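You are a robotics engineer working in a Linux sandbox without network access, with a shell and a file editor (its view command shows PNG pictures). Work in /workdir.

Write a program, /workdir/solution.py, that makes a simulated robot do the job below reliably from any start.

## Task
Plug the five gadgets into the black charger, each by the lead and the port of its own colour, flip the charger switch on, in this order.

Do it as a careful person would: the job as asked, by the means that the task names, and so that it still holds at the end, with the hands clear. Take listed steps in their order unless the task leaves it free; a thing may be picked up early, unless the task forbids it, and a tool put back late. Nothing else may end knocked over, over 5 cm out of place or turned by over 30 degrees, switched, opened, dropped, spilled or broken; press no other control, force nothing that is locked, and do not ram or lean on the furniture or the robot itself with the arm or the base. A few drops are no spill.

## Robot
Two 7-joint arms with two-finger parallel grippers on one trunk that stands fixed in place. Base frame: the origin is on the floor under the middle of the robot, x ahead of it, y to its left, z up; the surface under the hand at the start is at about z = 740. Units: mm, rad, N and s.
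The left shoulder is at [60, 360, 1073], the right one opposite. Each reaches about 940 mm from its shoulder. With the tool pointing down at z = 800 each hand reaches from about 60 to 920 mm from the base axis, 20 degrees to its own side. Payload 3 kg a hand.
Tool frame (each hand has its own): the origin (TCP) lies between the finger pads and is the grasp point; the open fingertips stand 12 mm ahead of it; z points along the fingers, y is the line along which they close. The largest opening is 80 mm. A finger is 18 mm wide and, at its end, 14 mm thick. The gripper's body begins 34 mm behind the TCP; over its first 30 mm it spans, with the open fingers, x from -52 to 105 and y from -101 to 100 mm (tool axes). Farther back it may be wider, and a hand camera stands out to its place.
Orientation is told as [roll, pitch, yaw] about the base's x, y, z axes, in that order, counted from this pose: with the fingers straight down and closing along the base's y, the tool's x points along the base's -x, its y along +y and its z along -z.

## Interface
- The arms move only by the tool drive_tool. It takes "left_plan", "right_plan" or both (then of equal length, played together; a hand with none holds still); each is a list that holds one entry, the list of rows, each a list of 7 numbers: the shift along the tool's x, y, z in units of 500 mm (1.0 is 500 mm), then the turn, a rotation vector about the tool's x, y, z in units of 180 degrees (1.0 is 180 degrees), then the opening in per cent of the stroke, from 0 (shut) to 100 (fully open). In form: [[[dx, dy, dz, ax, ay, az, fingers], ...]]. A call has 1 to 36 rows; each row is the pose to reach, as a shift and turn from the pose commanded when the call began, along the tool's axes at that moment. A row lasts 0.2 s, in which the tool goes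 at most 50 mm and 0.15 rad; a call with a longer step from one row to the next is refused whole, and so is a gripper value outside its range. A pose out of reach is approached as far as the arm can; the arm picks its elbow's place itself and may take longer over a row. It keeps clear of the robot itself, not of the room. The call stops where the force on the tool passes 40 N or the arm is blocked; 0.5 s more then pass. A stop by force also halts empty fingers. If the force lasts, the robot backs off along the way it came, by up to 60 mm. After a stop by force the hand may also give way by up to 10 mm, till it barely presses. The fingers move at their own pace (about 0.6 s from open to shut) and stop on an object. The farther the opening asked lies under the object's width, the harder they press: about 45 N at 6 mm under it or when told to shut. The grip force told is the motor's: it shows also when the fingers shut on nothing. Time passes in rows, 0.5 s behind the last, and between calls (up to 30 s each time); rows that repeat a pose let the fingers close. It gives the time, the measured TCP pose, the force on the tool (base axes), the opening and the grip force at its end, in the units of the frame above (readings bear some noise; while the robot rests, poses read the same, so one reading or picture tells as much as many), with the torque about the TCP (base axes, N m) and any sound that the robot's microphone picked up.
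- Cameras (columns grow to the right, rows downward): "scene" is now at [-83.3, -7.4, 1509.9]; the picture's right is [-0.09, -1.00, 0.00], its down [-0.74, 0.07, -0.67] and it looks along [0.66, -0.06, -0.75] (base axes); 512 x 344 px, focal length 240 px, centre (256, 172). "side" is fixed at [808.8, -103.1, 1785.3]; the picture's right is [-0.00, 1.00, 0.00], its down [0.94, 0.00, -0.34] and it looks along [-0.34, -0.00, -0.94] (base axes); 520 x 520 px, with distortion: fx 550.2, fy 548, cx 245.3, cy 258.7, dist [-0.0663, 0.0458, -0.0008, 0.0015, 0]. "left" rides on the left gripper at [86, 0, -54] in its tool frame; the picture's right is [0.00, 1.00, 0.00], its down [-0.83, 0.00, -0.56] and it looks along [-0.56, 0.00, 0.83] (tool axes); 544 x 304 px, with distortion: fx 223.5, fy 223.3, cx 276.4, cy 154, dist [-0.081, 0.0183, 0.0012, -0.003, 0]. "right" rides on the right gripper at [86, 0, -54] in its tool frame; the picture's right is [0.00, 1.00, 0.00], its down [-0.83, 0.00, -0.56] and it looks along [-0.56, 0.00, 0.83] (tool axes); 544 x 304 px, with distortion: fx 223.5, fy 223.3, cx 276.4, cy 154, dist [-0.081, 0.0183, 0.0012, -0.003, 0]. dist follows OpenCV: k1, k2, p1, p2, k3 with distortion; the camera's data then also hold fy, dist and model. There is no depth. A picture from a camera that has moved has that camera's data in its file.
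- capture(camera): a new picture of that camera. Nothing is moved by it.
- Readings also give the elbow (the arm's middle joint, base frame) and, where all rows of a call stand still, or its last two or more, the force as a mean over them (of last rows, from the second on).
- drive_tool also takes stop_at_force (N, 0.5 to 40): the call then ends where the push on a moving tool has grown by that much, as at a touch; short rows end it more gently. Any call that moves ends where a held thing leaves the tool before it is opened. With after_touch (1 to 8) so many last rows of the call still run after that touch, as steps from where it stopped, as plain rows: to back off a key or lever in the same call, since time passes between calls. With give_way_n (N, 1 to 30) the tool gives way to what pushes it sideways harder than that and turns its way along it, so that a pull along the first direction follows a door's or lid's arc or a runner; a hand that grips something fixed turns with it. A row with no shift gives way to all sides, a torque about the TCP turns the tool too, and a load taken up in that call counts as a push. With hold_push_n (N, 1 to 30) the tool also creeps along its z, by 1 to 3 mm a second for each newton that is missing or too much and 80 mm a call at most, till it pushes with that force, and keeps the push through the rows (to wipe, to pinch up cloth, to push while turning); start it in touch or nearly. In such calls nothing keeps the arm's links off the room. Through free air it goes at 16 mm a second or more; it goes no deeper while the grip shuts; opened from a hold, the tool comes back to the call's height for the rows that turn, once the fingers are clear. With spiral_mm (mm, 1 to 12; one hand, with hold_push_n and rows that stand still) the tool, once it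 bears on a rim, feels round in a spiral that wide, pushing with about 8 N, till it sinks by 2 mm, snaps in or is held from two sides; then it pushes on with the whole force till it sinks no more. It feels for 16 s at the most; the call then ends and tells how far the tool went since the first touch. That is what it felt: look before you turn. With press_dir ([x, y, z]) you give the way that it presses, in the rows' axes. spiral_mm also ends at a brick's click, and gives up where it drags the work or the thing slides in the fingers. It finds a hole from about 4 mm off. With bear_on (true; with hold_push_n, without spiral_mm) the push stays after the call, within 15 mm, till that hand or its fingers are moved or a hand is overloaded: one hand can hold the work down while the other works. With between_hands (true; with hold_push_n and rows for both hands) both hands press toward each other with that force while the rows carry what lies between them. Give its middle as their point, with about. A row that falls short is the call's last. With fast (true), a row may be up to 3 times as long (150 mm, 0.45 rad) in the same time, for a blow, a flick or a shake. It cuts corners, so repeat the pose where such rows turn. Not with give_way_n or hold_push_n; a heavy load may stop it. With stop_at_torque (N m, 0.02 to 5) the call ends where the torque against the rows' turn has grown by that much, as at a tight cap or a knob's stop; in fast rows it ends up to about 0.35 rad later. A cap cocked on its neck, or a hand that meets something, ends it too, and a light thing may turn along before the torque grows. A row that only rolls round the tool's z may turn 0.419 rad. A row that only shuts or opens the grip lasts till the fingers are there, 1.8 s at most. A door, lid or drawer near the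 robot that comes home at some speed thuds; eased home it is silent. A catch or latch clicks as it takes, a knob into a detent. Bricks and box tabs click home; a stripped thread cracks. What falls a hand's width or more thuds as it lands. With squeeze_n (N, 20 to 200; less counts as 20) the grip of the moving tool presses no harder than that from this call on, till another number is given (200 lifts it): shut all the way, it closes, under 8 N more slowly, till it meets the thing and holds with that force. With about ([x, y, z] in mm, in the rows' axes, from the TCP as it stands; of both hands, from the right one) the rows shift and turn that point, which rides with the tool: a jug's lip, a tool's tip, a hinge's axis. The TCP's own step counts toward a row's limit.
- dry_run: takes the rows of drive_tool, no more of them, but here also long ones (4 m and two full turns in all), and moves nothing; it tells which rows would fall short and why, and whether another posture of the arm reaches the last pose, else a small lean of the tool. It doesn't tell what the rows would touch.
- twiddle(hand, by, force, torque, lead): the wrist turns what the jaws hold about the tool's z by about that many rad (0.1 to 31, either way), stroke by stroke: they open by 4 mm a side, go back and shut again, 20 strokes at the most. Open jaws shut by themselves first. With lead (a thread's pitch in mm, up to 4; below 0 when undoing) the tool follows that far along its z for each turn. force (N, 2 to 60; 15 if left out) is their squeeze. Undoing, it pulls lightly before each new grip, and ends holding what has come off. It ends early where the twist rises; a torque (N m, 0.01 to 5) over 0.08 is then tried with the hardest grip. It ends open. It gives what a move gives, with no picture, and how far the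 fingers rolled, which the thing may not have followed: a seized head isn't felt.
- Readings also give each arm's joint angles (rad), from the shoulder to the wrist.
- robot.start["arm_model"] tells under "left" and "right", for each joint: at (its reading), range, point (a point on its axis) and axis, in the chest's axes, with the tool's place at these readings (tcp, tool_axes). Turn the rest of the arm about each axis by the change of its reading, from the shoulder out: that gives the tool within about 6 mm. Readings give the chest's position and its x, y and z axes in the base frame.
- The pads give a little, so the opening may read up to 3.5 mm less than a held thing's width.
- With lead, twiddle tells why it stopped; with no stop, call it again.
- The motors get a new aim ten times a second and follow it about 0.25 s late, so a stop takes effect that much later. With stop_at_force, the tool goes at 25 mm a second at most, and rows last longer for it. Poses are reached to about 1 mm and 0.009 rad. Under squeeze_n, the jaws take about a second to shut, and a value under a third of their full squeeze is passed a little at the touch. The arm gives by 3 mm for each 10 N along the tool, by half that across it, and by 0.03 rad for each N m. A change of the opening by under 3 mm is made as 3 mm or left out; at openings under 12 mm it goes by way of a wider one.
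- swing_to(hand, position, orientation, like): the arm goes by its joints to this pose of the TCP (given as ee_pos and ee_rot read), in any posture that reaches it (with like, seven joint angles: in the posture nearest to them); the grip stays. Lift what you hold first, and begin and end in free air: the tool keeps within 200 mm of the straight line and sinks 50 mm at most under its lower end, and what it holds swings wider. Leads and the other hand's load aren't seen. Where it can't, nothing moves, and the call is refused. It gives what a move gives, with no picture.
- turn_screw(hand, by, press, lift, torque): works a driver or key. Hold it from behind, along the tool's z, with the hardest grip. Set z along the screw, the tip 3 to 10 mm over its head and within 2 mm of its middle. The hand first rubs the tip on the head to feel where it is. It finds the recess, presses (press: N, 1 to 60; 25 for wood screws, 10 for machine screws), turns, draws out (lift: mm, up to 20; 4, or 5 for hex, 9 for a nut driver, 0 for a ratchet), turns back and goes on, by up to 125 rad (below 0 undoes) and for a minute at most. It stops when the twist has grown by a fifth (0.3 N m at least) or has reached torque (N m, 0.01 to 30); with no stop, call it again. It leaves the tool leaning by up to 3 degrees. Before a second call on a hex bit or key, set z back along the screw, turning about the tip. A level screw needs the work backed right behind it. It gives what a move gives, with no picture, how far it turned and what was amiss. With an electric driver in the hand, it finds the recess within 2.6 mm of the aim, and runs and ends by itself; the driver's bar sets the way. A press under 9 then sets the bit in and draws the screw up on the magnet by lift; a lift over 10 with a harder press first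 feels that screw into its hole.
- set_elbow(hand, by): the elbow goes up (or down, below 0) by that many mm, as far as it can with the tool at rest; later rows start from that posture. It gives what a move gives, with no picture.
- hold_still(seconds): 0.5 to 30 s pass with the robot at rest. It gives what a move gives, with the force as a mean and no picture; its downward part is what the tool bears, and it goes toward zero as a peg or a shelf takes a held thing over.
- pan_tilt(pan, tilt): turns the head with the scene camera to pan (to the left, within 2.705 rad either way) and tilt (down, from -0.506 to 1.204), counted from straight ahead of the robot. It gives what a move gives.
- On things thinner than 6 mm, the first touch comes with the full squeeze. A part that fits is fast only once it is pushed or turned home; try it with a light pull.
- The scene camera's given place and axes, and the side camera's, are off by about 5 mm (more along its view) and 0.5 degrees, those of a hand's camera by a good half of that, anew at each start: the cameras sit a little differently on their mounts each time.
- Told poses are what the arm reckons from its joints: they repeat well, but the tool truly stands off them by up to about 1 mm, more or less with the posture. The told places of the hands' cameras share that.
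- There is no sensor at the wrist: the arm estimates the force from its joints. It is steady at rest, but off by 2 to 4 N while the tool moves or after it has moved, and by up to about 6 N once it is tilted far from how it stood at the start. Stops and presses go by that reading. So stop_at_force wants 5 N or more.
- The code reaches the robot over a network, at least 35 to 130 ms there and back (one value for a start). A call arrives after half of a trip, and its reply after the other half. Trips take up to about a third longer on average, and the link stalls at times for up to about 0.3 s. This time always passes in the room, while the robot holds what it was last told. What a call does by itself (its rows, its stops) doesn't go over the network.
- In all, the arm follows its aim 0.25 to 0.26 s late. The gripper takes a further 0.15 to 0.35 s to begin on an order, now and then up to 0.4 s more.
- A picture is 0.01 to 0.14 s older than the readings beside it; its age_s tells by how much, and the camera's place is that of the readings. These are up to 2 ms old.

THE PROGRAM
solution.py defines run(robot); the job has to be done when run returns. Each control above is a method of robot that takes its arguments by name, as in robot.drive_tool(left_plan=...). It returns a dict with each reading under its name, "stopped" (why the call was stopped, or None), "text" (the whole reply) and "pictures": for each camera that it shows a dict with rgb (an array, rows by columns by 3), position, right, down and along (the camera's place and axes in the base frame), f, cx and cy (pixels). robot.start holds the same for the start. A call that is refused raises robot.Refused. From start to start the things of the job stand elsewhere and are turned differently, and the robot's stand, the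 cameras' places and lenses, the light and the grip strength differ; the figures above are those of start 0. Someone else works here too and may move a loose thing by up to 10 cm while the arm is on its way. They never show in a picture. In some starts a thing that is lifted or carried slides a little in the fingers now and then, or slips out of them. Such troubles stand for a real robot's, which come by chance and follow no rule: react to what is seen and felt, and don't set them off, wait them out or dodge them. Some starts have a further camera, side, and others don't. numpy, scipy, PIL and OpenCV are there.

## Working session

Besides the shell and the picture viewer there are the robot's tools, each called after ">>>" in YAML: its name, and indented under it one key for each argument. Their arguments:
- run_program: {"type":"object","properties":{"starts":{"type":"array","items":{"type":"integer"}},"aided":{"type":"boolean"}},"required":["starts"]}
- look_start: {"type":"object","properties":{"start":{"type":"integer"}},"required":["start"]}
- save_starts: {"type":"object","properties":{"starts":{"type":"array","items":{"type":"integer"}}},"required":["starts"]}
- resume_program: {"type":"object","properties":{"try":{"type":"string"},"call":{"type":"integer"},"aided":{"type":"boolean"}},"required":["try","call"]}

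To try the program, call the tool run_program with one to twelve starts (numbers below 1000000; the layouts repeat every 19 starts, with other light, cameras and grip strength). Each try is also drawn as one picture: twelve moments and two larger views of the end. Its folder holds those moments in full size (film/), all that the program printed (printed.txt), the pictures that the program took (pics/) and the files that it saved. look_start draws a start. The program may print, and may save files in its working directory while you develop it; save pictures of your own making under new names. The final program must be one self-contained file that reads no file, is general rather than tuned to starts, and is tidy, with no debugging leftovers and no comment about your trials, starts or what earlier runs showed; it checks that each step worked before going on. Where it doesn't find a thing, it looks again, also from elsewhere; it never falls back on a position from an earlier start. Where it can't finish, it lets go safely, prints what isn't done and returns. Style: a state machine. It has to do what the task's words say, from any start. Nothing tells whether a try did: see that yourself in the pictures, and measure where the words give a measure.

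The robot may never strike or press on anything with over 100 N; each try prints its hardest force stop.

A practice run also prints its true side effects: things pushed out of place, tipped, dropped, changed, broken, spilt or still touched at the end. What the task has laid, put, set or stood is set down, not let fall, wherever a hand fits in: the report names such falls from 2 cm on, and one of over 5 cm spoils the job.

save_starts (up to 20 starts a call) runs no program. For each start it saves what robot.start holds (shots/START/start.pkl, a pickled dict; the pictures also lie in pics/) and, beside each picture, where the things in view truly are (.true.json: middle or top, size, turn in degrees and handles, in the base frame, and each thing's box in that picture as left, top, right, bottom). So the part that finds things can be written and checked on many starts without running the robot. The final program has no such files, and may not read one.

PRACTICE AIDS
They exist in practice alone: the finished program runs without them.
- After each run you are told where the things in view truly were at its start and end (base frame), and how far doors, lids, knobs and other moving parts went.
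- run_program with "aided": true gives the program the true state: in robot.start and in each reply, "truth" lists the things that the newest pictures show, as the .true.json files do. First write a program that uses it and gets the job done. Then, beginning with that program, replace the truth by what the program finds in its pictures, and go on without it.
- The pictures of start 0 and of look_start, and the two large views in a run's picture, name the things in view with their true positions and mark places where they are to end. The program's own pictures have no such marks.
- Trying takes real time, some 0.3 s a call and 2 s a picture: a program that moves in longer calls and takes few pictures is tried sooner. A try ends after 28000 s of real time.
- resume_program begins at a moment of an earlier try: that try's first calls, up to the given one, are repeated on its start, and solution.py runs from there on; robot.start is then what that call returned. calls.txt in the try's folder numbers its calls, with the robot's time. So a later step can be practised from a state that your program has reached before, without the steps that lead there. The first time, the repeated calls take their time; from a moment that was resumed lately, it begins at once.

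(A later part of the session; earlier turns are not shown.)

```bash
cd /workdir; sed -n 301,600p src/i_job.py
```

```text
        if plugs and self.hoist(partial(plan.lane_hoists, colour=colour,
                                        plugs=[plug.origin for plug in plugs])):
            return self.sort
        for plug in sorted(plugs, key=lambda plug: not plan.lies_free(plug)):
            if any(plan.loose_grasps(self.arm, plug)):
                return partial(self.pick, port, plug, self.arm)
        return partial(self.tow, port, plugs[0] if plugs else None)

    def hoist(self, ways):
        """Move a lead by its cord, in the first of the planned ways that an arm can follow after
        a closer look. False if there is none, or the fingers miss the cord."""
        arms = sorted(self.arms, key=lambda arm: arm is not self.arm)
        arm, (_, spot, _) = next(((arm, way) for arm in arms for way in ways(arm)), (None, [None] * 3))
        if arm is None:
            return False
        self.work_with(arm)
        self.sight_table(spot)
        for grasp, spot, path in itertools.islice(ways(arm), 8):
            if arm.reaches(arm.wound(grasp.pose(spot)), *path):
                held = self.pinch(grasp, spot) < 2 and 0.5 < arm.width < 6
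                if held:
                    self.move(*path[:4], step=22, rest=4)
                    self.move(*path[4:], step=15)
                self.let_go()
                return held
        return False

    # ---- states: plugging in

    def next_port(self, colour):
        return next((port for port in PORTS
                     if port.colour == colour and port not in self.room.plugged), None)

    def choose(self):
        """Look over the table and choose the next plug. A lead is finished before the next is
        begun, unless it gives much trouble."""
        room, plan, self.subject = self.room, self.plan, "leads"
        ports = [port for port in map(self.next_port, LEADS) if port]
        if self.unsorted():
            return self.sort
        if not ports or self.one_is_loose():
            return self.inspect
        port = min(ports, key=lambda port: self.setbacks[port.colour] // 7)
        colour = port.colour
        if not room.anchors(colour):
            self.work_with(plan.nearer_first(room.lane(colour).shifted(LEADS[colour].half).origin)[0])
        for arm in sorted(self.arms, key=lambda arm: arm is not self.arm):
            self.work_with(arm)
            if plugs := room.loose_plugs(self.overview(), colour):
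                break
        if self.unbacked():
            return self.arrange
        if not plugs:
            return self.setback(colour, f"No {colour} plug shows.", partial(self.tow, port, None))
        options = []
        for plug in plugs:
            aside = abs(plug.to_local(room.frame(port).origin)[1])
            cost = 45 * (not plan.lies_free(plug)) + aside
            for arm in plan.nearer_first(plug.origin):
                cost_of_arm = 90 * self.setbacks[port, arm] + 20 * (arm is not self.arm)
                if plan.firm_grasp(arm, plug, port):
                    options.append((cost + cost_of_arm, plug, arm))
                elif any(plan.can_take(arm, grasp, plug) for grasp in ANY_GRASPS):
                    options.append((cost + cost_of_arm + 60, plug, arm))
            options.append((cost + 1000, plug, None))
        _, plug, arm = min(options, key=lambda option: option[0])
        if arm is None:
            return self.setback(colour, f"A {colour} plug is hard to get at.",
                                partial(self.tow, port, plug))
        return partial(self.pick, port, plug, arm)

    def sight_table(self, frame):
        """Look at a place on the table from close by."""
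        view = self.look_from(*self.plan.plug_sights(self.arm, frame), opening=PLUG_OPENING)
        self.room.chart_leads([view])
        return view

    def pinch(self, grasp, frame):
        """Feel for the table and shut the fingers just over it. Returns how much higher than
        expected they came down; if that is on something thick, they stay open."""
        arm = self.arm
        self.go(grasp.pose(frame).moved(50 * UP))
        pose = arm.wound(grasp.pose(frame))
        floor = pose.z - grasp.lift
        self.move(replace(pose, z=floor + 15), step=15)
        arm.move(replace(pose, z=floor - 2.5), step=1.5, rest=2, stop_at_force=10)
        high = arm.measured.z - floor
        if high < 7.5:
            self.resting_height = floor + (high + 0.7 if high > 2.5 else high + grasp.lift)
            arm.move(replace(pose, z=self.resting_height), step=5)
            arm.grip(0)
        return high

    def tow(self, port, plug):
        """Bring a plug that doesn't show, or that the fingers can't get at, into the open by its
        cord."""
        self.subject = colour = port.colour
        end = plug.origin if plug else self.plan.hiding_place(colour, self.setbacks[colour])
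        if end is not None:
            self.hoist(partial(self.plan.end_hoists, port=port, end=end))
        return self.choose

    def pick(self, port, plug, arm):
        """Take up a plug: for its port if it lies free and this hand gets there, else to lay it
        down where that is so."""
        plan, colour, self.subject = self.plan, port.colour, (port, arm)
        self.work_with(arm)
        found = self.room.plugs_in(self.sight_table(plug), colour, plug.origin, 60)
        if not found:
            return self.setback(colour, f"The {colour} plug isn't where it was.", self.choose)
        plug = min((frame for _, frame in found), key=plug.distance)
        firm = not self.unsorted() and plan.lies_free(plug) and plan.firm_grasp(arm, plug, port)
        grasps = itertools.chain([firm] if firm else [], plan.loose_grasps(arm, plug))
        grasp = next((grasp for grasp in itertools.islice(grasps, 8)
                      if arm.reaches(arm.wound(grasp.pose(plug)))), None)
        if grasp is None:
            return self.setback(colour, f"The fingers have no room at the {colour} plug.",
                                partial(self.tow, port, plug))
        high = self.pinch(grasp, plug)
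        if not 8 < arm.width < 13:
            self.let_go()
            return self.setback(colour, f"The fingers didn't get the {colour} plug alone.",
                                partial(self.tow, port, plug))
        self.move(arm.aim.moved(45 * UP), step=15)
        if grasp is firm and high < 2 and 10 < arm.width < 12:
            return partial(self.insert, port, grasp)
        return partial(self.lay, port, plug, grasp)

    def lay(self, port, plug, grasp):
        """Lay the held plug on a clear place, with its lead trailing behind it."""
        arm, plan = self.arm, self.plan
        place = plan.resting_place(arm, grasp, plug, port)
        if place is None:
            self.let_go()
            return self.setback(port.colour, f"There is no place to lay the {port.colour} plug.",
                                partial(self.tow, port, plug))
        self.go(grasp.pose(place.shifted(-LAYING_RUN)).moved(35 * UP), step=25)
        self.move(arm.wound(grasp.pose(place)).moved(12 * UP), step=15)
        self.let_go()
        if self.unsorted():
            return self.sort
        self.times_laid[port] += 1
        if self.times_laid[port] % 3 == 0:
            return self.setback(port.colour, f"The {port.colour} plug won't lie free.",
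                                partial(self.tow, port, place))
        taker = min(plan.nearer_first(self.room.frame(port).origin), key=lambda taker: (
            not plan.firm_grasp(taker, place, port), self.setbacks[port, taker]))
        return partial(self.pick, port, place, taker)

    def sight_port(self, port, lean):
        """The frame of a port, from its ring as the hand with the plug sees it, or None."""
        room, frame, views = self.room, self.room.frame(port), []
        places = SOCKETS - room.sockets[port.colour] if port.on_charger else [0]
        for point in PORT_SIGHTS:
            views.append(self.look_from(Pose.at(frame.to_base(point), frame.yaw, lean), step=25))
            if not port.on_charger and len(views) == 1:
                seen = room.fit_gadget(views, port.colour, frame) > 0.3
                if not (seen and room.is_backed(port.colour)):
                    return None
                frame = replace(room.frame(port), yaw=room.charger.yaw)
            if fit := fit_rings(views, frame, places, port.on_charger, (2, 3, 1, 0.01)):
                return fit
        return None

    def push_home(self, line):
        """Push the held plug ever harder along a line. True once it is heard to snap in."""
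        arm, forward, snaps = self.arm, heading(line.yaw), self.sounds["snap"]
        for lead in (3.5, 6, 8.5, 10, 11.5):
            depth = arm.press(line, forward, lead, limit=7)
            on_face = lead >= 6 and depth < -7.5
            if self.sounds["snap"] > snaps or on_face or -arm.force @ forward > 31 or depth >= 7:
                break
        arm.move(line.moved((depth + 0.5) * forward), step=2)
        return self.sounds["snap"] > snaps

    def insert(self, port, grasp):
        """Put the held plug into its port, push it home, and see that it stays there."""
        arm, room = self.arm, self.room
        frame = self.sight_port(port, grasp.lean)
        if frame is None:
            self.go(grasp.pose(room.frame(port).shifted(-150)).moved(45 * UP), step=25)
            raise Trouble(f"The ring of {port} isn't where it was.")
        forward, side = heading(frame.yaw), heading(frame.yaw + 90)
        home = arm.wound(grasp.pose(seat_in(frame)))
        for left, up in ((0, 0), (0, 2.5), (0, -2.5), (2.5, 0), (-2.5, 0)):
            line = home.moved(left * side + up * UP)
            self.move(line.moved(-(PIN + 6) * forward), step=10, rest=1)
            arm.reckon()
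            self.move(line.moved(-(PIN + 1) * forward), step=2)
            if self.push_home(line):
                break
        else:
            self.move(home.moved(-40 * forward), home.moved(-70 * forward + 20 * UP), step=10)
            return self.setback(port.colour, f"The plug doesn't go into {port}.",
                                partial(self.lay, port, room.frame(port).shifted(-100), grasp))
        self.resting_height = None
        room.plugged.add(port)
        self.homes[port] = arm, arm.aim
        self.let_go()
        self.check_port(port)
        return self.choose

    def check_port(self, port):
        """See whether a plug is in its port, from further places if need be."""
        shares = []
        for v in (25, -25, 0):
            if v < 0 and not port.on_charger:
                self.sight_gadget(port.colour)
            frame = self.room.frame(port)
            poses = [Pose.at(frame.to_base([u, v, z]), frame.yaw, lean)
                     for u, z, lean in ((-50, 130, 0), (-60, 190, 0), (-80, 130, 15), (-90, 250, 0))]
            view = self.look_from(*self.plan.fitting(self.arm, poses, PLUG_OPENING), opening=PLUG_OPENING)
            if (share := self.room.plug_share(view, port)) is not None:
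                shares.append(share)
                if share > 0.6:
                    return
        if shares:
            self.room.plugged.discard(port)
            self.setback(port.colour, f"There is no plug in {port}.", None)

    def one_is_loose(self):
        """Whether the sounds tell of fewer plugs that are fast than are taken to be in."""
        return self.sounds["snap"] - self.sounds["pop"] < len(self.room.plugged)

    def inspect(self):
        """See that every plug is still in: before the switch is touched, and when one was heard to
        pop out."""
        room, self.subject = self.room, "ports"
        for port in sorted(room.plugged, key=lambda port: -self.arm.side * room.frame(port).y):
            self.work_with(self.plan.nearer_first(room.frame(port).origin)[0])
            self.check_port(port)
        if self.one_is_loose():
            return self.reseat
        return self.switch if len(room.plugged) == len(PORTS) else self.choose

    def reseat(self):
        """Push the plugs home again, the latest first, till the loose one snaps in."""
        self.subject = "ports"
        for port, (arm, home) in reversed(self.homes.items()):
            if port in self.room.plugged and self.one_is_loose():
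                self.work_with(arm)
                self.go(home.moved(-45 * home.rotation[:, 2]), opening=PLUG_OPENING)
                if arm.move(home.moved(-3 * heading(home.yaw)), step=4, stop_at_force=10):
                    arm.grip(0)
                    self.push_home(home)
                self.let_go()
        if self.one_is_loose():
            self.sounds["pop"] -= 1
            return self.setback("ports", "No loose plug is found.", self.choose)
        return self.choose

    # ---- states: switching on

    def switch(self):
        """Press the switch's far end ever harder till it clicks; after a setback, in another way."""
        presses, self.subject = self.plan.switch_presses(), "switch"
        if not presses:
            raise Trouble("There is no room for the hand at the switch.")
        arm, pose = presses[self.setbacks["switch"] % len(presses)]
        self.work_with(arm)
        self.go(pose.moved(30 * UP), opening=0)
        pose, clicks = arm.wound(pose), self.sounds["click"]
        self.move(pose.moved(4 * UP), step=8)
        for lead in (3, 6, 8.5, 10.5):
            arm.press(pose, -UP, lead, limit=8)
            if self.sounds["click"] > clicks or arm.force[2] > 30:
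                break
        self.move(pose.moved(30 * UP), step=10)
        return self.confirm

    def confirm(self):
        """See that the charger's lamp is lit."""
        charger = self.room.charger
        poses = [Pose.at(charger.to_base([u, -40, z]), charger.yaw, lean)
                 for u, z, lean in ((-20, 230, 0), (-60, 130, 10), (-70, 230, 10))]
        self.switched_on = any(self.room.lamp_lit(self.look_from(*poses[first:], opening=80))
                               for first in (0, 1))
        if not self.switched_on:
            return self.setback("switch", "The charger's lamp isn't lit.", self.switch)
        return self.inspect if self.one_is_loose() else None

    def finish(self):
        """Let go, take the hands away and tell what isn't done."""
        try:
            if self.resting_height is not None:
                self.let_go()
            self.park()
        except (Trouble, self.robot.Refused) as trouble:
            print(trouble)
        undone = [f"{port} has no plug in it" for port in PORTS if port not in self.room.plugged]
        undone += ["the charger isn't switched on"] * (not self.switched_on)
        print("Not done: " + "; ".join(undone) + "." if undone else "All is plugged in and on.")


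def run(robot):
    Job(robot).run()
```

```bash
cd /workdir; cat top.py tl.py vw.py hook.py d2.py mk.sh; ls runs | tail -12; python top.py 020_start229 0-1200 4
```

```text
# top.py run ranges [cols]: rectified top views of the overview looks, with what was done next
from vw import *
def ortho(views,C,s=2.4,u=(-380,60),v=(-520,660),z=4):
    pts=C.to_base(grid(np.arange(u[1],u[0],-s),np.arange(v[1],v[0],-s),[z])[:,:,0]); im=np.zeros(pts.shape); best=np.full(pts.shape[:2],1e9)
    for w in views:
        d=np.linalg.norm((pts-w.origin)[...,:2],axis=2)+1e4*(w.sample(w.clear,pts)<0.9); m=d<best; best[m]=d[m]; im[m]=w.sample(w.rgb,pts)[m]
    im=im*170/np.median(im)
    return im.clip(0,255).astype(np.uint8)[...,::-1].copy()
def short(n):
    w=n.split(); return 'sh.'+w[1] if w[0]=='shelve' else w[0][:3]+'.'+w[2][0]+('C' if 'charger' in n else 'G')+(w[-1][0].upper() if w[0]=='pick' else '') if w[0] in('pick','lay','insert','tow') else '!' if w[0]=='!!' else w[0][:4]
if __name__=='__main__':
    f=sel(sys.argv[2]); L=loadlog(find(sys.argv[1]),only=lambda i,x:f(i,x) and x['note'].startswith(('choose','sort'))); ims=[]
    S=L['extra']; st=[s['n'] for s in S if s['note'].startswith(('choose','sort'))]; G={}
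    for v in L['V']: G.setdefault(max(n for n in st if n<v.n),[]).append(v)
    for n,vs in G.items():
        im=ortho(vs,state_room(L,n).charger); nx=min([k for k in st if k>n]+[1e9])
        cv2.putText(im,str(n)+' '+' '.join(short(s['note']) for s in S if n<s['n']<=nx and not s['note'].startswith(('choose','sort'))),(3,im.shape[0]-6),0,0.45,(0,0,255),1); ims.append(im)
    mont(ims,'v/a.png',int(sys.argv[3]) if len(sys.argv)>3 else 4,1.0); print(len(ims))
import sys,glob,pickle,numpy as np
def find(r): return sorted(glob.glob(f'runs/*{r}'))[-1]
def tl(r,a=0,b=99999):
    L=pickle.load(open(find(r)+'/log.pkl','rb')); 
    print(' | '.join(f"{s['n']} {s['note'].replace(' port of the charger','C').replace(' gadget','G').replace('the ','').replace(', 740','').replace(', ',',')}" for s in L['extra'] if a<=s['n']<=b and s['note'].strip() not in('arrange','choose'))[:int(sys.argv[4]) if len(sys.argv)>4 else 2500], 'wall',round(L['extra'][-1]['wall']))
def calls(r,a,b):
    L=pickle.load(open(find(r)+'/log.pkl','rb'))
    for n,name,kw,o in L['calls']:
        if a<=n<=b:
            if name=='drive_tool':
                h='left' if 'left_plan' in kw else 'right'; rows=kw[h+'_plan'][0]
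                print(n,h[0],len(rows),o[h+'_ee_pos'],np.degrees(o[h+'_ee_rot']).round(1),'F',o[h+'_contact_force'],'w',o[h+'_grip_width'],(o['stopped'] or '')[:75])
            elif name=='dry_run' and 'fall short' in o['text']: print(n,o['text'][:200])
            elif name=='capture': print(n,'cap')
if __name__=='__main__':
    if sys.argv[1]=='c': calls(sys.argv[2],int(sys.argv[3]),int(sys.argv[4]))
    else: tl(sys.argv[1],*map(int,sys.argv[2:4]))
# vw.py run n-list|a-b [cols] [scale] : logged views, upright
from dev import *
from tl import find
import sys
def sel(spec):
    r=[tuple(map(int,p.split('-'))) for p in spec.split(',')]
    return lambda i,x: any(p[0]<=x['n']<=p[-1] for p in r)
def state_room(L,n):
    s=[s for s in L['extra'] if s['n']<=n and 'gadgets' in s][-1]; R=Room()
    R.charger=s['charger'] and Frame(*s['charger']); R.gadgets={c:Frame(*f) for c,f in s['gadgets'].items()}; R.plugged={Port(*p) for p in s['plugged']}; R.sockets=s.get('sockets') or dict(pink=76,yellow=38,blue=0,red=-38,green=-76)
    return R
def lab(v,im=None):
    im=(bgr(v) if im is None else im)[::-1,::-1].copy(); cv2.putText(im,f'{v.n} {v.note[:44]}',(3,im.shape[0]-8),0,0.5,(0,255,255),1); return im
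if __name__=='__main__':
    L=loadlog(find(sys.argv[1]),only=sel(sys.argv[2]))
    mont([lab(v) for v in L['V']],'v/a.png',int(sys.argv[3]) if len(sys.argv)>3 else 3,float(sys.argv[4]) if len(sys.argv)>4 else 0.8); print(len(L['V']))


import pickle, time
LOG = []
_look = Arm.look
def look(self):
    v = _look(self)
    P = self.robot.last_picture
    LOG.append(dict(hand=self.hand, n=self.robot.n, tool=v.tool, opening=v.opening, mount=self.camera.mount.copy(), t=self.reading['t'],
                    pic={k: x for k, x in P.items() if k != 'rgb'}, png=cv2.imencode('.png', P['rgb'])[1].tobytes(), note=NOTE[0]))
    return v
NOTE = ['']
Arm.look = look
class Spy:
    def __init__(s, r):
        s.r = r; s.n = 0; s.start = r.start; s.Refused = r.Refused; s.calls = []
    def __getattr__(s, name):
        f = getattr(s.r, name)
        def g(**kw):
            s.n += 1
            out = f(**kw)
            if name == 'capture': s.last_picture = out['pictures'][kw['camera']]
            s.calls.append((s.n, name, kw, {k: x for k, x in out.items() if k != 'pictures'}))
            return out
        return g
def dump(spy, extra=None):
    pickle.dump(dict(views=LOG, calls=spy.calls, start={k: x for k, x in spy.start.items() if k != 'pictures'},
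                     pics={h: spy.start['pictures'][h] for h in HANDS}, extra=extra), open('log.pkl', 'wb'))
#HOOK
STATES=[]
def _wrap(name):
    f=getattr(Job,name)
    def g(self,*a):
        NOTE[0]=name+' '+' '.join(x.hand if isinstance(x,Arm) else str(x) if x is None or isinstance(x,(str,Port)) else str(len(x)) if isinstance(x,list) else str([round(k) for k in (x if isinstance(x,np.ndarray) else astuple(x))]) for x in a)
        R=self.room
        STATES.append(dict(n=self.robot.n,note=NOTE[0],t=max(x.reading['t'] for x in self.arms),wall=time.time()-T0,charger=R.charger and astuple(R.charger),gadgets={c:astuple(f) for c,f in R.gadgets.items()},plugged=[astuple(p) for p in R.plugged],sockets=dict(R.sockets)))
        if STOP(self,name): return None
        return f(self,*a)
    setattr(Job,name,g)
T0=time.time()
for _n in [n for n in 'survey recover arrange push carry identify sort shelve choose tow pick lay insert inspect switch confirm reseat'.split() if hasattr(Job,n)]: _wrap(_n)
_print=print
def print(*a): STATES.append(dict(n=SPY[0].n,note='!! '+' '.join(map(str,a)),t=0,wall=time.time()-T0)); _print(SPY[0].n,*a)
SPY=[None]
def STOP(job,name): return #STOP
def run(robot):
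    SPY[0]=spy=Spy(robot)
    try: Job(spy).run()
    finally: dump(spy,STATES)
#!/bin/bash
# mk.sh [stop condition]: dev build with logging
cd /workdir; ./build.sh
python - "$1" <<'P'
import sys
s=open('d2.py').read().replace('#HOOK',open('hook.py').read()).replace('#STOP',sys.argv[1] or 'False')
open('solution.py','w').write(open('core.py').read()+s)
P
python -c "import ast;ast.parse(open('solution.py').read())"
019_start7
019_start9
020_start228
020_start229
020_start230
020_start231
020_start233
020_start236
020_start238
020_start239
020_start240
020_start241
34
```

View /workdir/v/a.png

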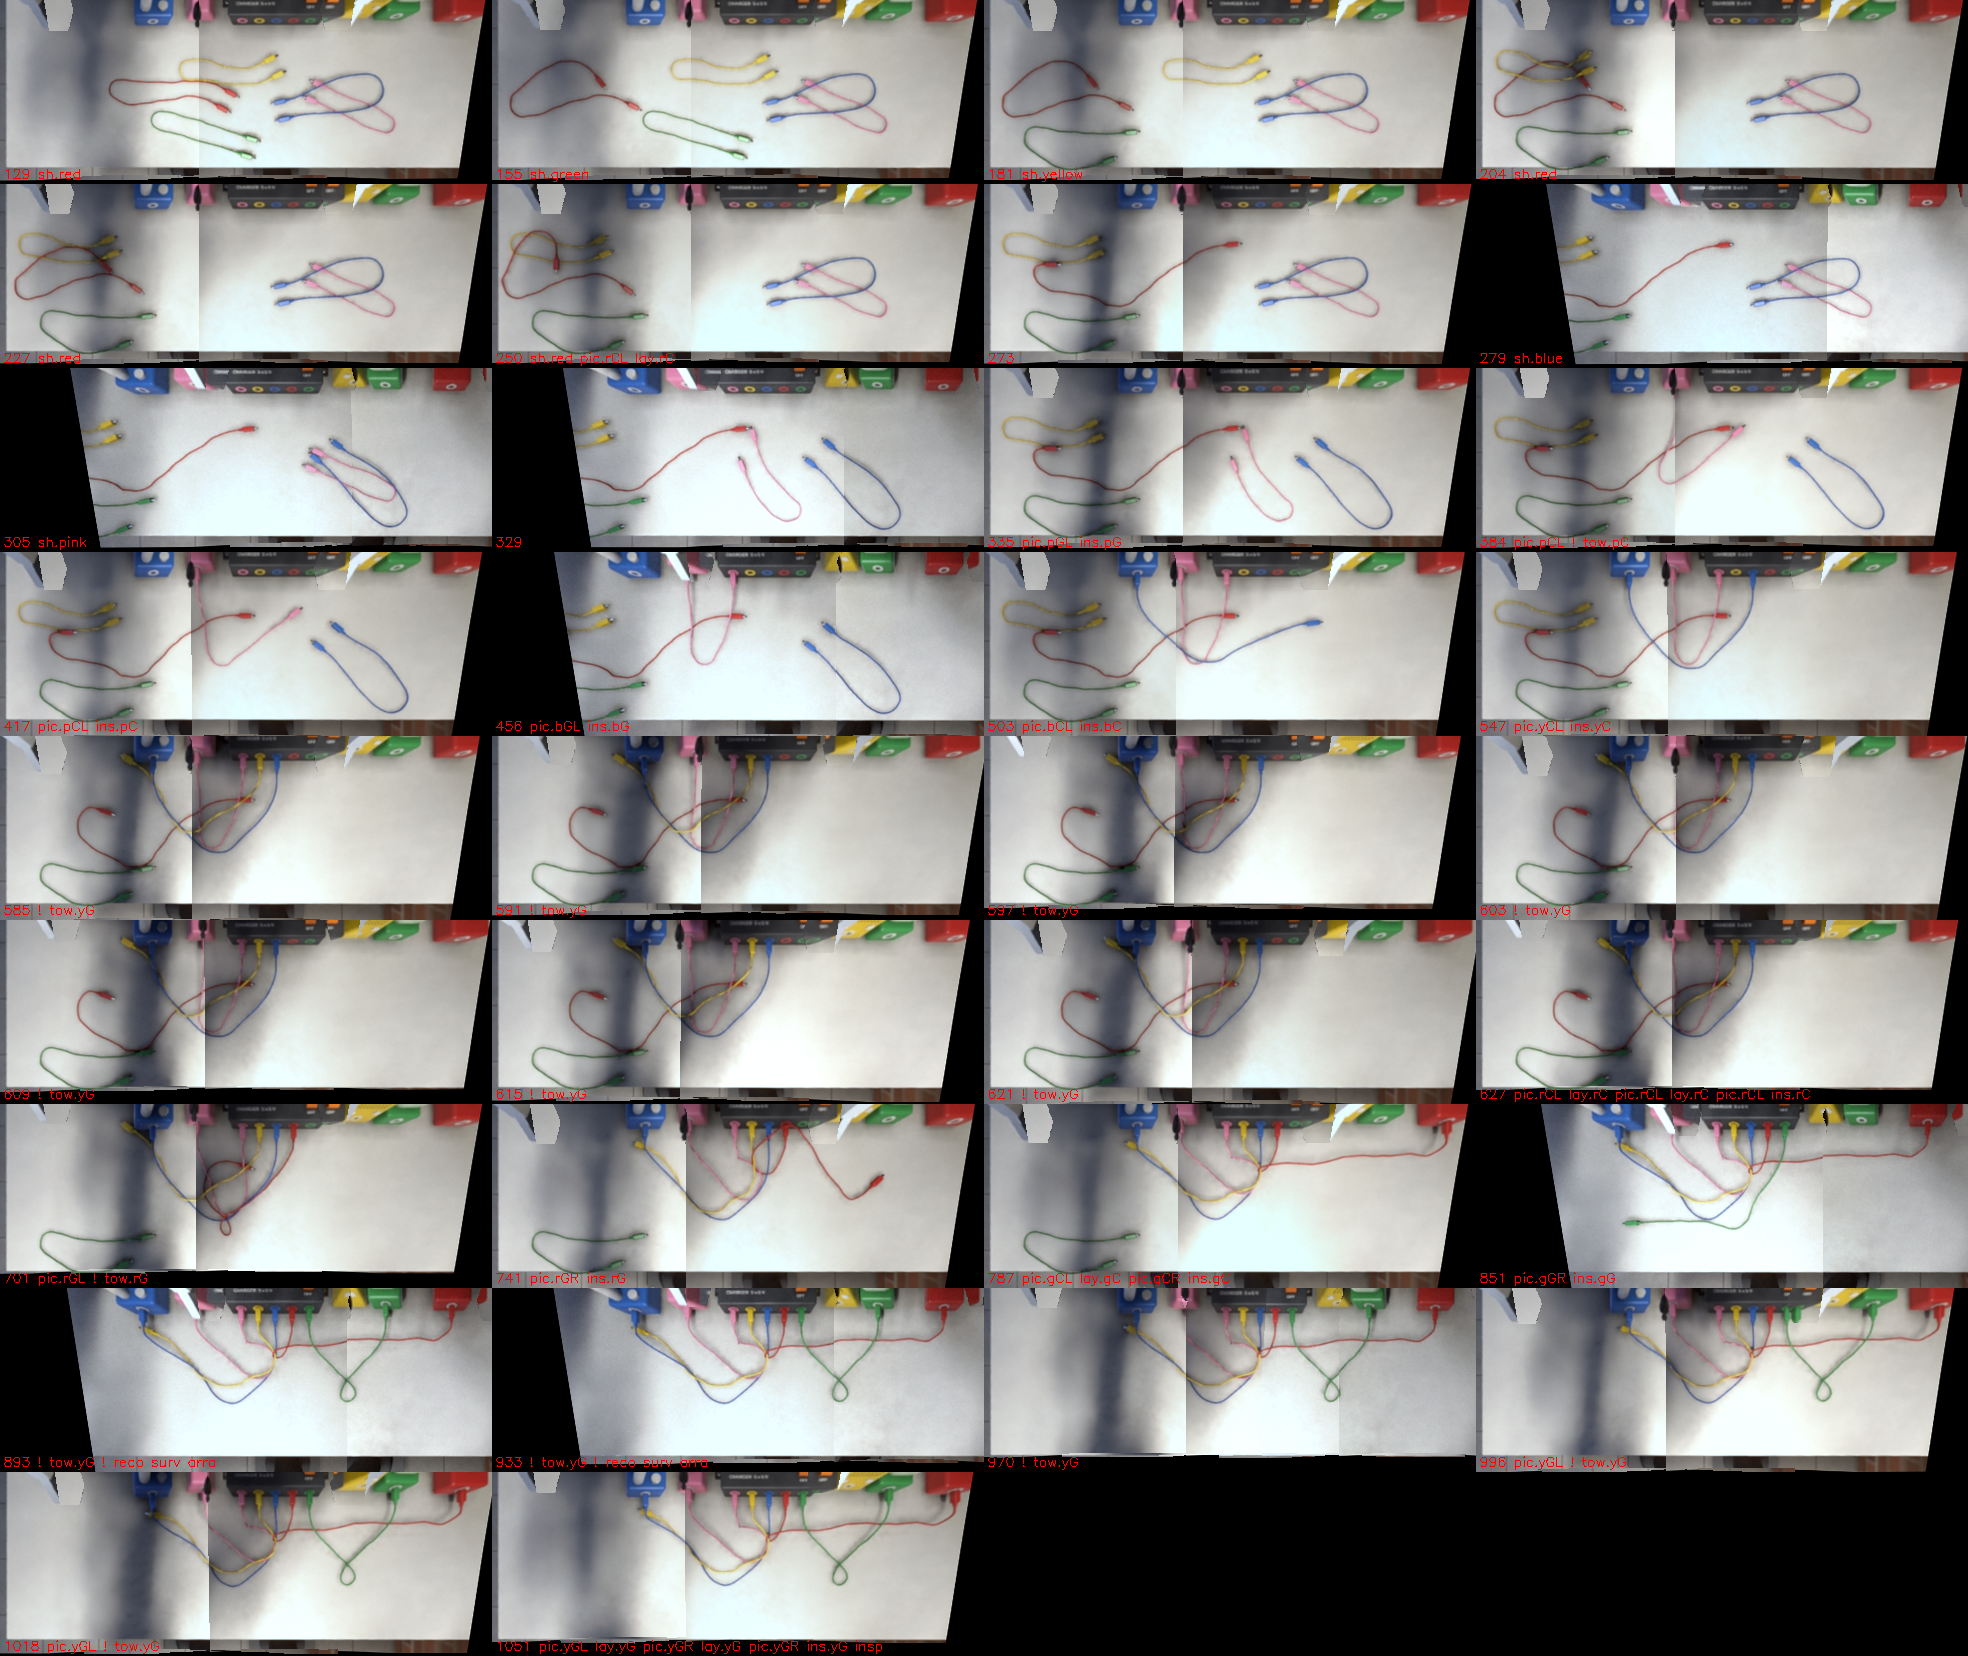

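```bash
cd /workdir; python tl.py 020_start229 0 3000 6000
```

```text
0 survey  | 30 push red right | 43 push green right | 59 push blue left | 76 push pink left | 93 carry yellow right | 112 push yellow right | 126 identify  | 129 sort  | 138 shelve red 2 | 155 sort  | 164 shelve green 2 | 181 sort  | 187 shelve yellow 2 | 204 sort  | 210 shelve red 2 | 227 sort  | 233 shelve red 2 | 250 sort  | 256 shelve red 2 | 256 pick redC [470,384,-129] left | 267 lay redC [473,385,-127] [15,0,0,-3,1] | 273 sort  | 279 sort  | 288 shelve blue 2 | 305 sort  | 311 shelve pink 2 | 329 sort  | 343 pick pinkG [492,109,19] left | 354 insert pinkG [24,0,0,-5,1] | 393 pick pinkC [573,80,-48] left | 402 !! The fingers didn't get pink plug alone. | 402 tow pinkC [573,82,-48] | 423 pick pinkC [577,2,-54] left | 434 insert pinkC [24,0,0,-5,1] | 464 pick blueG [498,-52,53] left | 477 insert blueG [24,0,0,-5,1] | 512 pick blueC [554,-82,-84] left | 523 insert blueC [24,0,0,-5,1] | 553 pick yellowC [557,438,-66] left | 564 insert yellowC [24,0,0,-5,1] | 591 !! A yellow plug is hard to get at. | 591 tow yellowG [668,402,58] | 597 !! A yellow plug is hard to get at. | 597 tow yellowG [669,404,58] | 603 !! A yellow plug is hard to get at. | 603 tow yellowG [668,402,58] | 609 !! A yellow plug is hard to get at. | 609 tow yellowG [667,402,60] | 615 !! A yellow plug is hard to get at. | 615 tow yellowG [668,403,57] | 621 !! A yellow plug is hard to get at. | 621 tow yellowG [667,402,57] | 627 !! A yellow plug is hard to get at. | 627 tow yellowG [667,402,61] | 633 pick redC [542,456,-110] left | 644 lay redC [542,456,-110] [15,0,0,4,1] | 650 pick redC [568,-11,-55] left | 661 lay redC [559,4,-77] [15,0,0,4,1] | 667 pick redC [568,-86,-55] left | 678 insert redC [24,0,0,-5,1] | 710 pick redG [576,124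,80] left | 724 !! The fingers didn't get red plug alone. | 724 tow redG [575,120,-109] | 750 pick redG [539,-212,-47] right | 764 insert redG [24,0,0,-5,1] | 796 pick greenC [340,411,-69] left | 807 lay greenC [341,412,-69] [15,-10,0,-3,1] | 813 pick greenC [508,-11,-55] right | 827 insert greenC [24,0,0,-5,1] | 857 pick greenG [439,333,93] right | 869 insert greenG [28,0,0,-8,1] | 902 !! A yellow plug is hard to get at. | 902 tow yellowG [619,346,-115] | 902 !! There is no room for hand. | 902 recover  | 903 survey  | 939 !! A yellow plug is hard to get at. | 939 tow yellowG [618,347,-109] | 939 !! There is no room for hand. | 939 recover  | 940 survey  | 984 !! A yellow plug is hard to get at. | 984 tow yellowG [619,347,-113] | 1002 pick yellowG [618,337,-107] left | 1005 !! The fingers have no room at yellow plug. | 1005 tow yellowG [622,350,75] | 1024 pick yellowG [619,334,-104] left | 1037 !! The fingers didn't get yellow plug alone. | 1037 tow yellowG [619,334,78] | 1057 pick yellowG [623,334,66] left | 1068 lay yellowG [628,340,66] [15,-10,0,-10,4] | 1074 pick yellowG [508,-11,-55] right | 1088 lay yellowG [503,-16,-87] [15,0,0,4,1] | 1094 pick yellowG [508,-221,-55] right | 1108 insert yellowG [28,0,0,-8,1] | 1132 inspect  | 1164 !! The pinkG isn't where it was. | 1164 recover  | 1165 survey  | 1193 carry pink left | 1197 !! The left hand was stopped on its way. | 1197 recover  | 1198 survey  | 1226 carry pink left | 1241 !! The pinkG met something on its way. | 1246 carry pink left | 1253 !! The fingers didn't get pinkG. | 1253 recover  | 1255 survey  | 1283 !! Gadgets not found: pink. | 1283 survey  | 1311 !! Gadgets not found: pink. | 1311 survey  | 1339 !! Gadgets not found: pink. | 1339 survey  | 1367 !! Gadgets not found: pink. | 1367 survey  | 1395 !! Gadgets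 not found: pink. | 1395 survey  | 1423 !! Gadgets not found: pink. | 1423 survey  | 1451 !! Gadgets not found: pink. | 1451 survey  | 1482 !! Gadgets not found: pink. | 1482 survey  | 1510 !! Gadgets not found: pink. | 1510 survey  | 1538 !! Gadgets not found: pink. | 1538 survey  | 1566 !! Gadgets not found: pink. | 1568 !! Not done: charger isn't switched on. wall 2851
```

```bash
cd /workdir; python top.py 020_start233 0-800 4; python tl.py 020_start233 0 1100 3500; echo; python tl.py 020_start240 0 900 3000
```

```text
20
0 survey  | 30 push red right | 43 push pink left | 60 push blue left | 74 carry yellow right | 88 !! The yellowG met something on its way. | 93 carry yellow right | 104 !! The yellowG met something on its way. | 109 carry yellow right | 124 push green right | 138 push yellow right | 155 identify  | 158 sort  | 167 shelve green 2 | 184 sort  | 190 shelve red 2 | 207 sort  | 213 shelve yellow 2 | 230 sort  | 239 sort  | 247 shelve blue 2 | 265 sort  | 272 shelve pink 2 | 289 sort  | 307 pick pinkG [559,19,24] left | 318 insert pinkG [24,0,0,-5,1] | 348 pick pinkC [552,57,-74] left | 359 insert pinkC [24,0,0,-5,1] | 390 pick blueG [514,-80,54] left | 403 lay blueG [515,-82,52] [15,0,0,4,1] | 409 pick blueG [582,286,55] left | 422 lay blueG [581,284,62] [15,0,0,4,4] | 428 pick blueG [567,331,55] left | 441 insert blueG [24,0,0,-5,1] | 473 pick blueC [573,-123,-79] left | 484 lay blueC [574,-123,-79] [15,10,0,-3,1] | 490 pick blueC [582,16,30] left | 501 insert blueC [24,0,0,-5,1] | 529 pick yellowC [539,394,-78] left | 532 !! The fingers have no room at yellow plug. | 532 tow yellowC [540,393,-79] | 555 push red right | 568 push red right | 581 push red right | 594 push red right | 607 pick yellowC [568,-43,-62] left | 618 insert yellowC [24,0,0,-5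,1] | 649 pick yellowG [512,233,87] left | 660 lay yellowG [511,234,87] [15,0,0,-10,4] | 666 pick yellowG [582,-164,-55] right | 680 lay yellowG [579,-138,-70] [15,10,0,4,4] | 686 pick yellowG [582,-239,-55] right | 690 !! The yellow plug isn't where it was. | 696 pick yellowG [578,-168,-59] right | 708 insert yellowG [28,0,0,-8,1] | 775 pick redC [455,336,-93] left | 786 insert redC [24,0,0,-5,1] | 817 pick redG [593,360,47] left | 833 lay redG [593,359,48] [15,-10,0,-3,1] | 840 pick redG [582,-284,-55] right | 855 lay redG [585,-285,-58] [15,0,0,-10,1] | 861 pick redG [522,-359,-55] right | 872 insert redG [24,0,0,-5,1] | 903 pick greenC [400,313,-82] left | 914 insert greenC [24,0,0,-5,1] | 954 !! No green plug shows. | 954 tow greenG None | 965 !! The right hand was stopped on its way. | 965 recover  | 968 survey  | 1012 !! No green plug shows. | 1012 tow greenG None | 1024 !! The left hand was stopped on its way. | 1024 recover  | 1027 survey  | 1070 !! No green plug shows. | 1070 tow greenG None | 1082 !! The left hand was stopped on its way. | 1082 recover  | 1085 survey  wall 2940

0 survey  | 30 push red right | 44 push green right | 60 push yellow right | 77 push pink left | 94 push blue left | 111 identify  | 114 sort  | 123 shelve green 2 | 140 sort  | 146 shelve yellow 2 | 164 sort  | 173 shelve red 2 | 190 sort  | 196 shelve red 2 | 213 sort  | 219 sort  | 227 shelve blue 2 | 227 pick blueG [410,4,81] right | 238 lay blueG [411,5,79] [15,0,0,-10,4] | 244 sort  | 250 shelve pink 2 | 267 sort  | 276 shelve blue 2 | 293 sort  | 302 shelve blue 2 | 319 sort  | 333 pick pinkG [554,97,36] left | 344 insert pinkG [24,0,0,-5,1] | 378 pick pinkC [545,163,-89] left | 389 insert pinkC [24,0,0,-5,1] | 421 pick blueG [558,-18,51] left | 435 insert blueG [24,0,0,-5,1] |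 468 pick blueC [508,215,-15] left | 479 lay blueC [510,216,-11] [15,0,0,-10,4] | 485 pick blueC [568,69,-55] left | 496 insert blueC [24,0,0,-5,1] | 524 pick yellowC [545,503,-119] left | 535 insert yellowC [24,0,0,-5,1] | 836 !! The left hand has no free path. | 836 recover  | 837 survey  wall 2270
```

View /workdir/v/a.png

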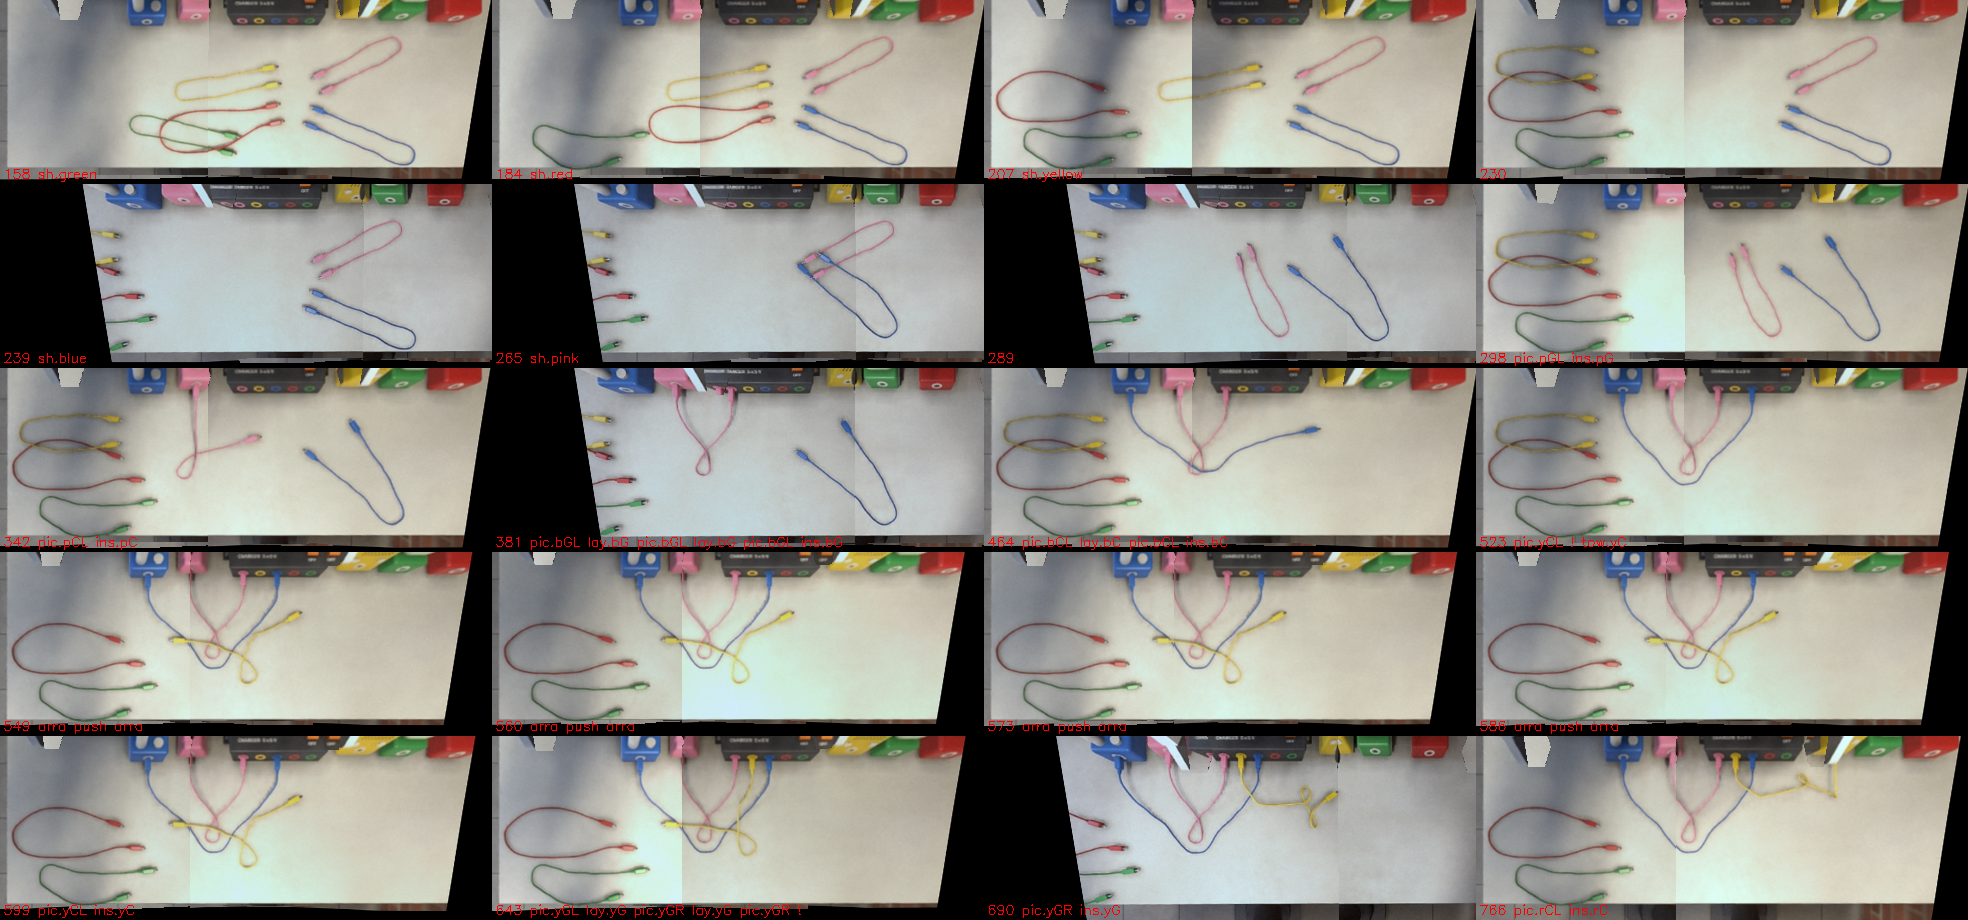

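```bash
cd /workdir; cat t34.py; python t34.py 020_start240 535 600 | cut -c1-260 | head -70; python tl.py 020_start240 830 99999 2500
```

```text
import sys,pickle,numpy as np
from tl import find
def show(r,a,b,maxd=2):
    L=pickle.load(open(find(r)+'/log.pkl','rb')); k=0; print('==',r)
    for n,name,kw,o in L['calls']:
        if a<=n<=b:
            if name in('drive_tool','set_elbow'):
                h=kw.get('hand') or ('left' if 'left_plan' in kw else 'right'); k=0
                print(n,name[:5],np.round(o[h+'_ee_pos']),np.degrees(o[h+'_ee_rot']).round(),'q',np.degrees(o[h+'_joint angles']).round(),(o['stopped'] or '')[:110], 'OOR' if 'out of reach' in o['text'] else '')
            elif name=='dry_run':
                k+=1
                if k<=maxd: print(n,o['text'][:230])
if __name__=='__main__': show(sys.argv[1],*map(int,sys.argv[2:]))
== 020_start240
535 drive [552. 512. 800.] [  -0.  -24. -117.] q [ -37.   30.   16.  120.   10.   50. -147.]  
536 every row is in reach
537 drive [566. 138. 870.] [ -0. -24.  -0.] q [  25.   30.   10.  109.  136.  -27. -110.]  
538 drive [592. 138. 870.] [ -0. -24.  -0.] q [  21.   34.   13.  103.  137.  -29. -114.]  
540 every row is in reach
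541 drive [612. 137. 806.] [ -0. -24.  -0.] q [  25.   43.    8.   98.  135.  -25. -111.]  
543 drive [624. 138. 776.] [  0. -24.   0.] q [  25.   48.    8.   94.  133.  -24. -110.]  
544 drive [629. 138. 776.] [ -0. -24.   0.] q [  23.   48.    9.   93.  133.  -25. -111.]  
545 drive [631. 138. 777.] [  0. -24.   0.] q [  23.   49.   10.   92.  133.  -25. -111.]  
546 drive [632. 138. 777.] [  0. -24.   0.] q [  23.   49.   10.   91.  133.  -26. -111.]  
547 drive [633. 138. 777.] [  0. -24.   0.] q [  23.   49.   10.   91.  133.  -26. -112.]  
548 drive [634. 138. 778.] [  0. -24.   0.] q [  22.   50.   11.   91.  133.  -27. -112.]  
549 drive [634. 138. 778.] [  0. -24.   0.] q [  22.   50.   11.   90.  133.  -27. -112.]  
550 drive [634. 138. 778.] [  0. -24.   0.] q [  22.   50.   11.   90.  133.  -27. -112.]  
551 drive [638. 138. 778.] [  0. -24.   0.] q [  21.   50.   12.   89.  133.  -27. -113.]  
552 drive [639. 138. 778.] [  0. -23.   0.] q [  21.   51.   12.   89.  133.  -28. -113.]  
553 drive [639. 138. 778.] [  0. -23.   0.] q [  20.   51.   13.   88.  133.  -28. -114.]  
554 drive [639. 138. 778.] [ -0. -24.   0.] q [  21.   50.   12.   90.  133.  -27. -113.]  
555 drive [640. 138. 776.] [ -0. -24.   0.] q [  21.   50.   12.   89.  133.  -27. -113.]  
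556 drive [621. 138. 818.] [ -0. -24.   0.] q [  22.   43.   11.   95.  137.  -28. -115.]  
557 left hand would fall short: row 2, 3 (row 2: joint 6 at its end (1 is at the shoulder); short by 46.0 mm and 0.332 rad; another posture of the arm reaches the last pose)
558 left hand would fall short: row 2, 3 (row 2: joint 6 at its end (1 is at the shoulder); short by 25.0 mm and 0.401 rad; another posture of the arm reaches the last pose)
836 !! The left hand has no free path. | 836 recover  | 837 survey  | 1117 !! The left hand has no free path. | 1117 recover  | 1118 survey  | 1329 !! The left hand has no free path. | 1329 recover  | 1330 survey  | 1472 !! The left hand has no free path. | 1472 recover  | 1473 survey  | 1615 !! The left hand has no free path. | 1615 recover  | 1616 survey  | 1758 !! The left hand has no free path. | 1758 recover  | 1759 survey  | 1867 !! The left hand has no free path. | 1867 recover  | 1868 survey  | 1976 !! The left hand has no free path. | 1976 recover  | 1977 survey  | 2085 !! The left hand has no free path. | 2085 recover  | 2086 survey  | 2194 !! The left hand has no free path. | 2194 recover  | 2195 survey  | 2303 !! The left hand has no free path. | 2303 recover  | 2304 survey  | 2412 !! The left hand has no free path. | 2412 recover  | 2413 survey  | 2521 !! The left hand has no free path. | 2521 recover  | 2522 survey  | 2630 !! The left hand has no free path. | 2630 recover  | 2631 survey  | 2687 !! The left hand has no free path. | 2687 recover  | 2688 survey  | 2744 !! The left hand has no free path. | 2744 recover  | 2745 survey  | 2801 !! The left hand has no free path. | 2801 recover  | 2802 survey  | 2858 !! The left hand has no free path. | 2858 recover  | 2859 survey  | 2898 !! The left hand has no free path. | 2898 recover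  | 2899 survey  | 2938 !! The left hand has no free path. | 2938 recover  | 2939 survey  | 2978 !! The left hand has no free path. | 2978 recover  | 2979 survey  | 3018 !! The left hand has no free path. | 3018 recover  | 3019 survey  | 3058 !! The left hand has no free path. | 3058 recover  | 3059 survey  | 3098 !! The left hand has no free path. | 3098 recover  | 3099 survey  | 3138 !! The left hand has no free path. | 3138 recover  | 3139 survey  | 3177 !! The left hand has no free path. | 3177 recover  | 3178 survey  | 3216 !! The left hand has no free path. | 3216 recover  | 3217 survey  | 3255 !! The left hand has no free path. | 3255 recover  | 3256 survey  | 3294 !! The left hand has no free path. | 3294 recover  | 3295 survey  | 3335 pick yellowG [546,476,6] left | 3340 !! The fingers have no room at yellow plug. | 3340 tow yellowG [546,476,13] | 3361 pick yellowG [541,477,14] left | 3373 insert yellowG [28,0,0,-8,1] | 3407 pick redC [504,425,-67] left | 3418 insert redC [24,0,0,-5,1] | 3450 pick redG [451,447,-140] left | 3462 lay redG [455,447,-139] [15,0,0,-3,4] | 3469 pick redG [583,-201,-55] right | 348 wall 2270
```

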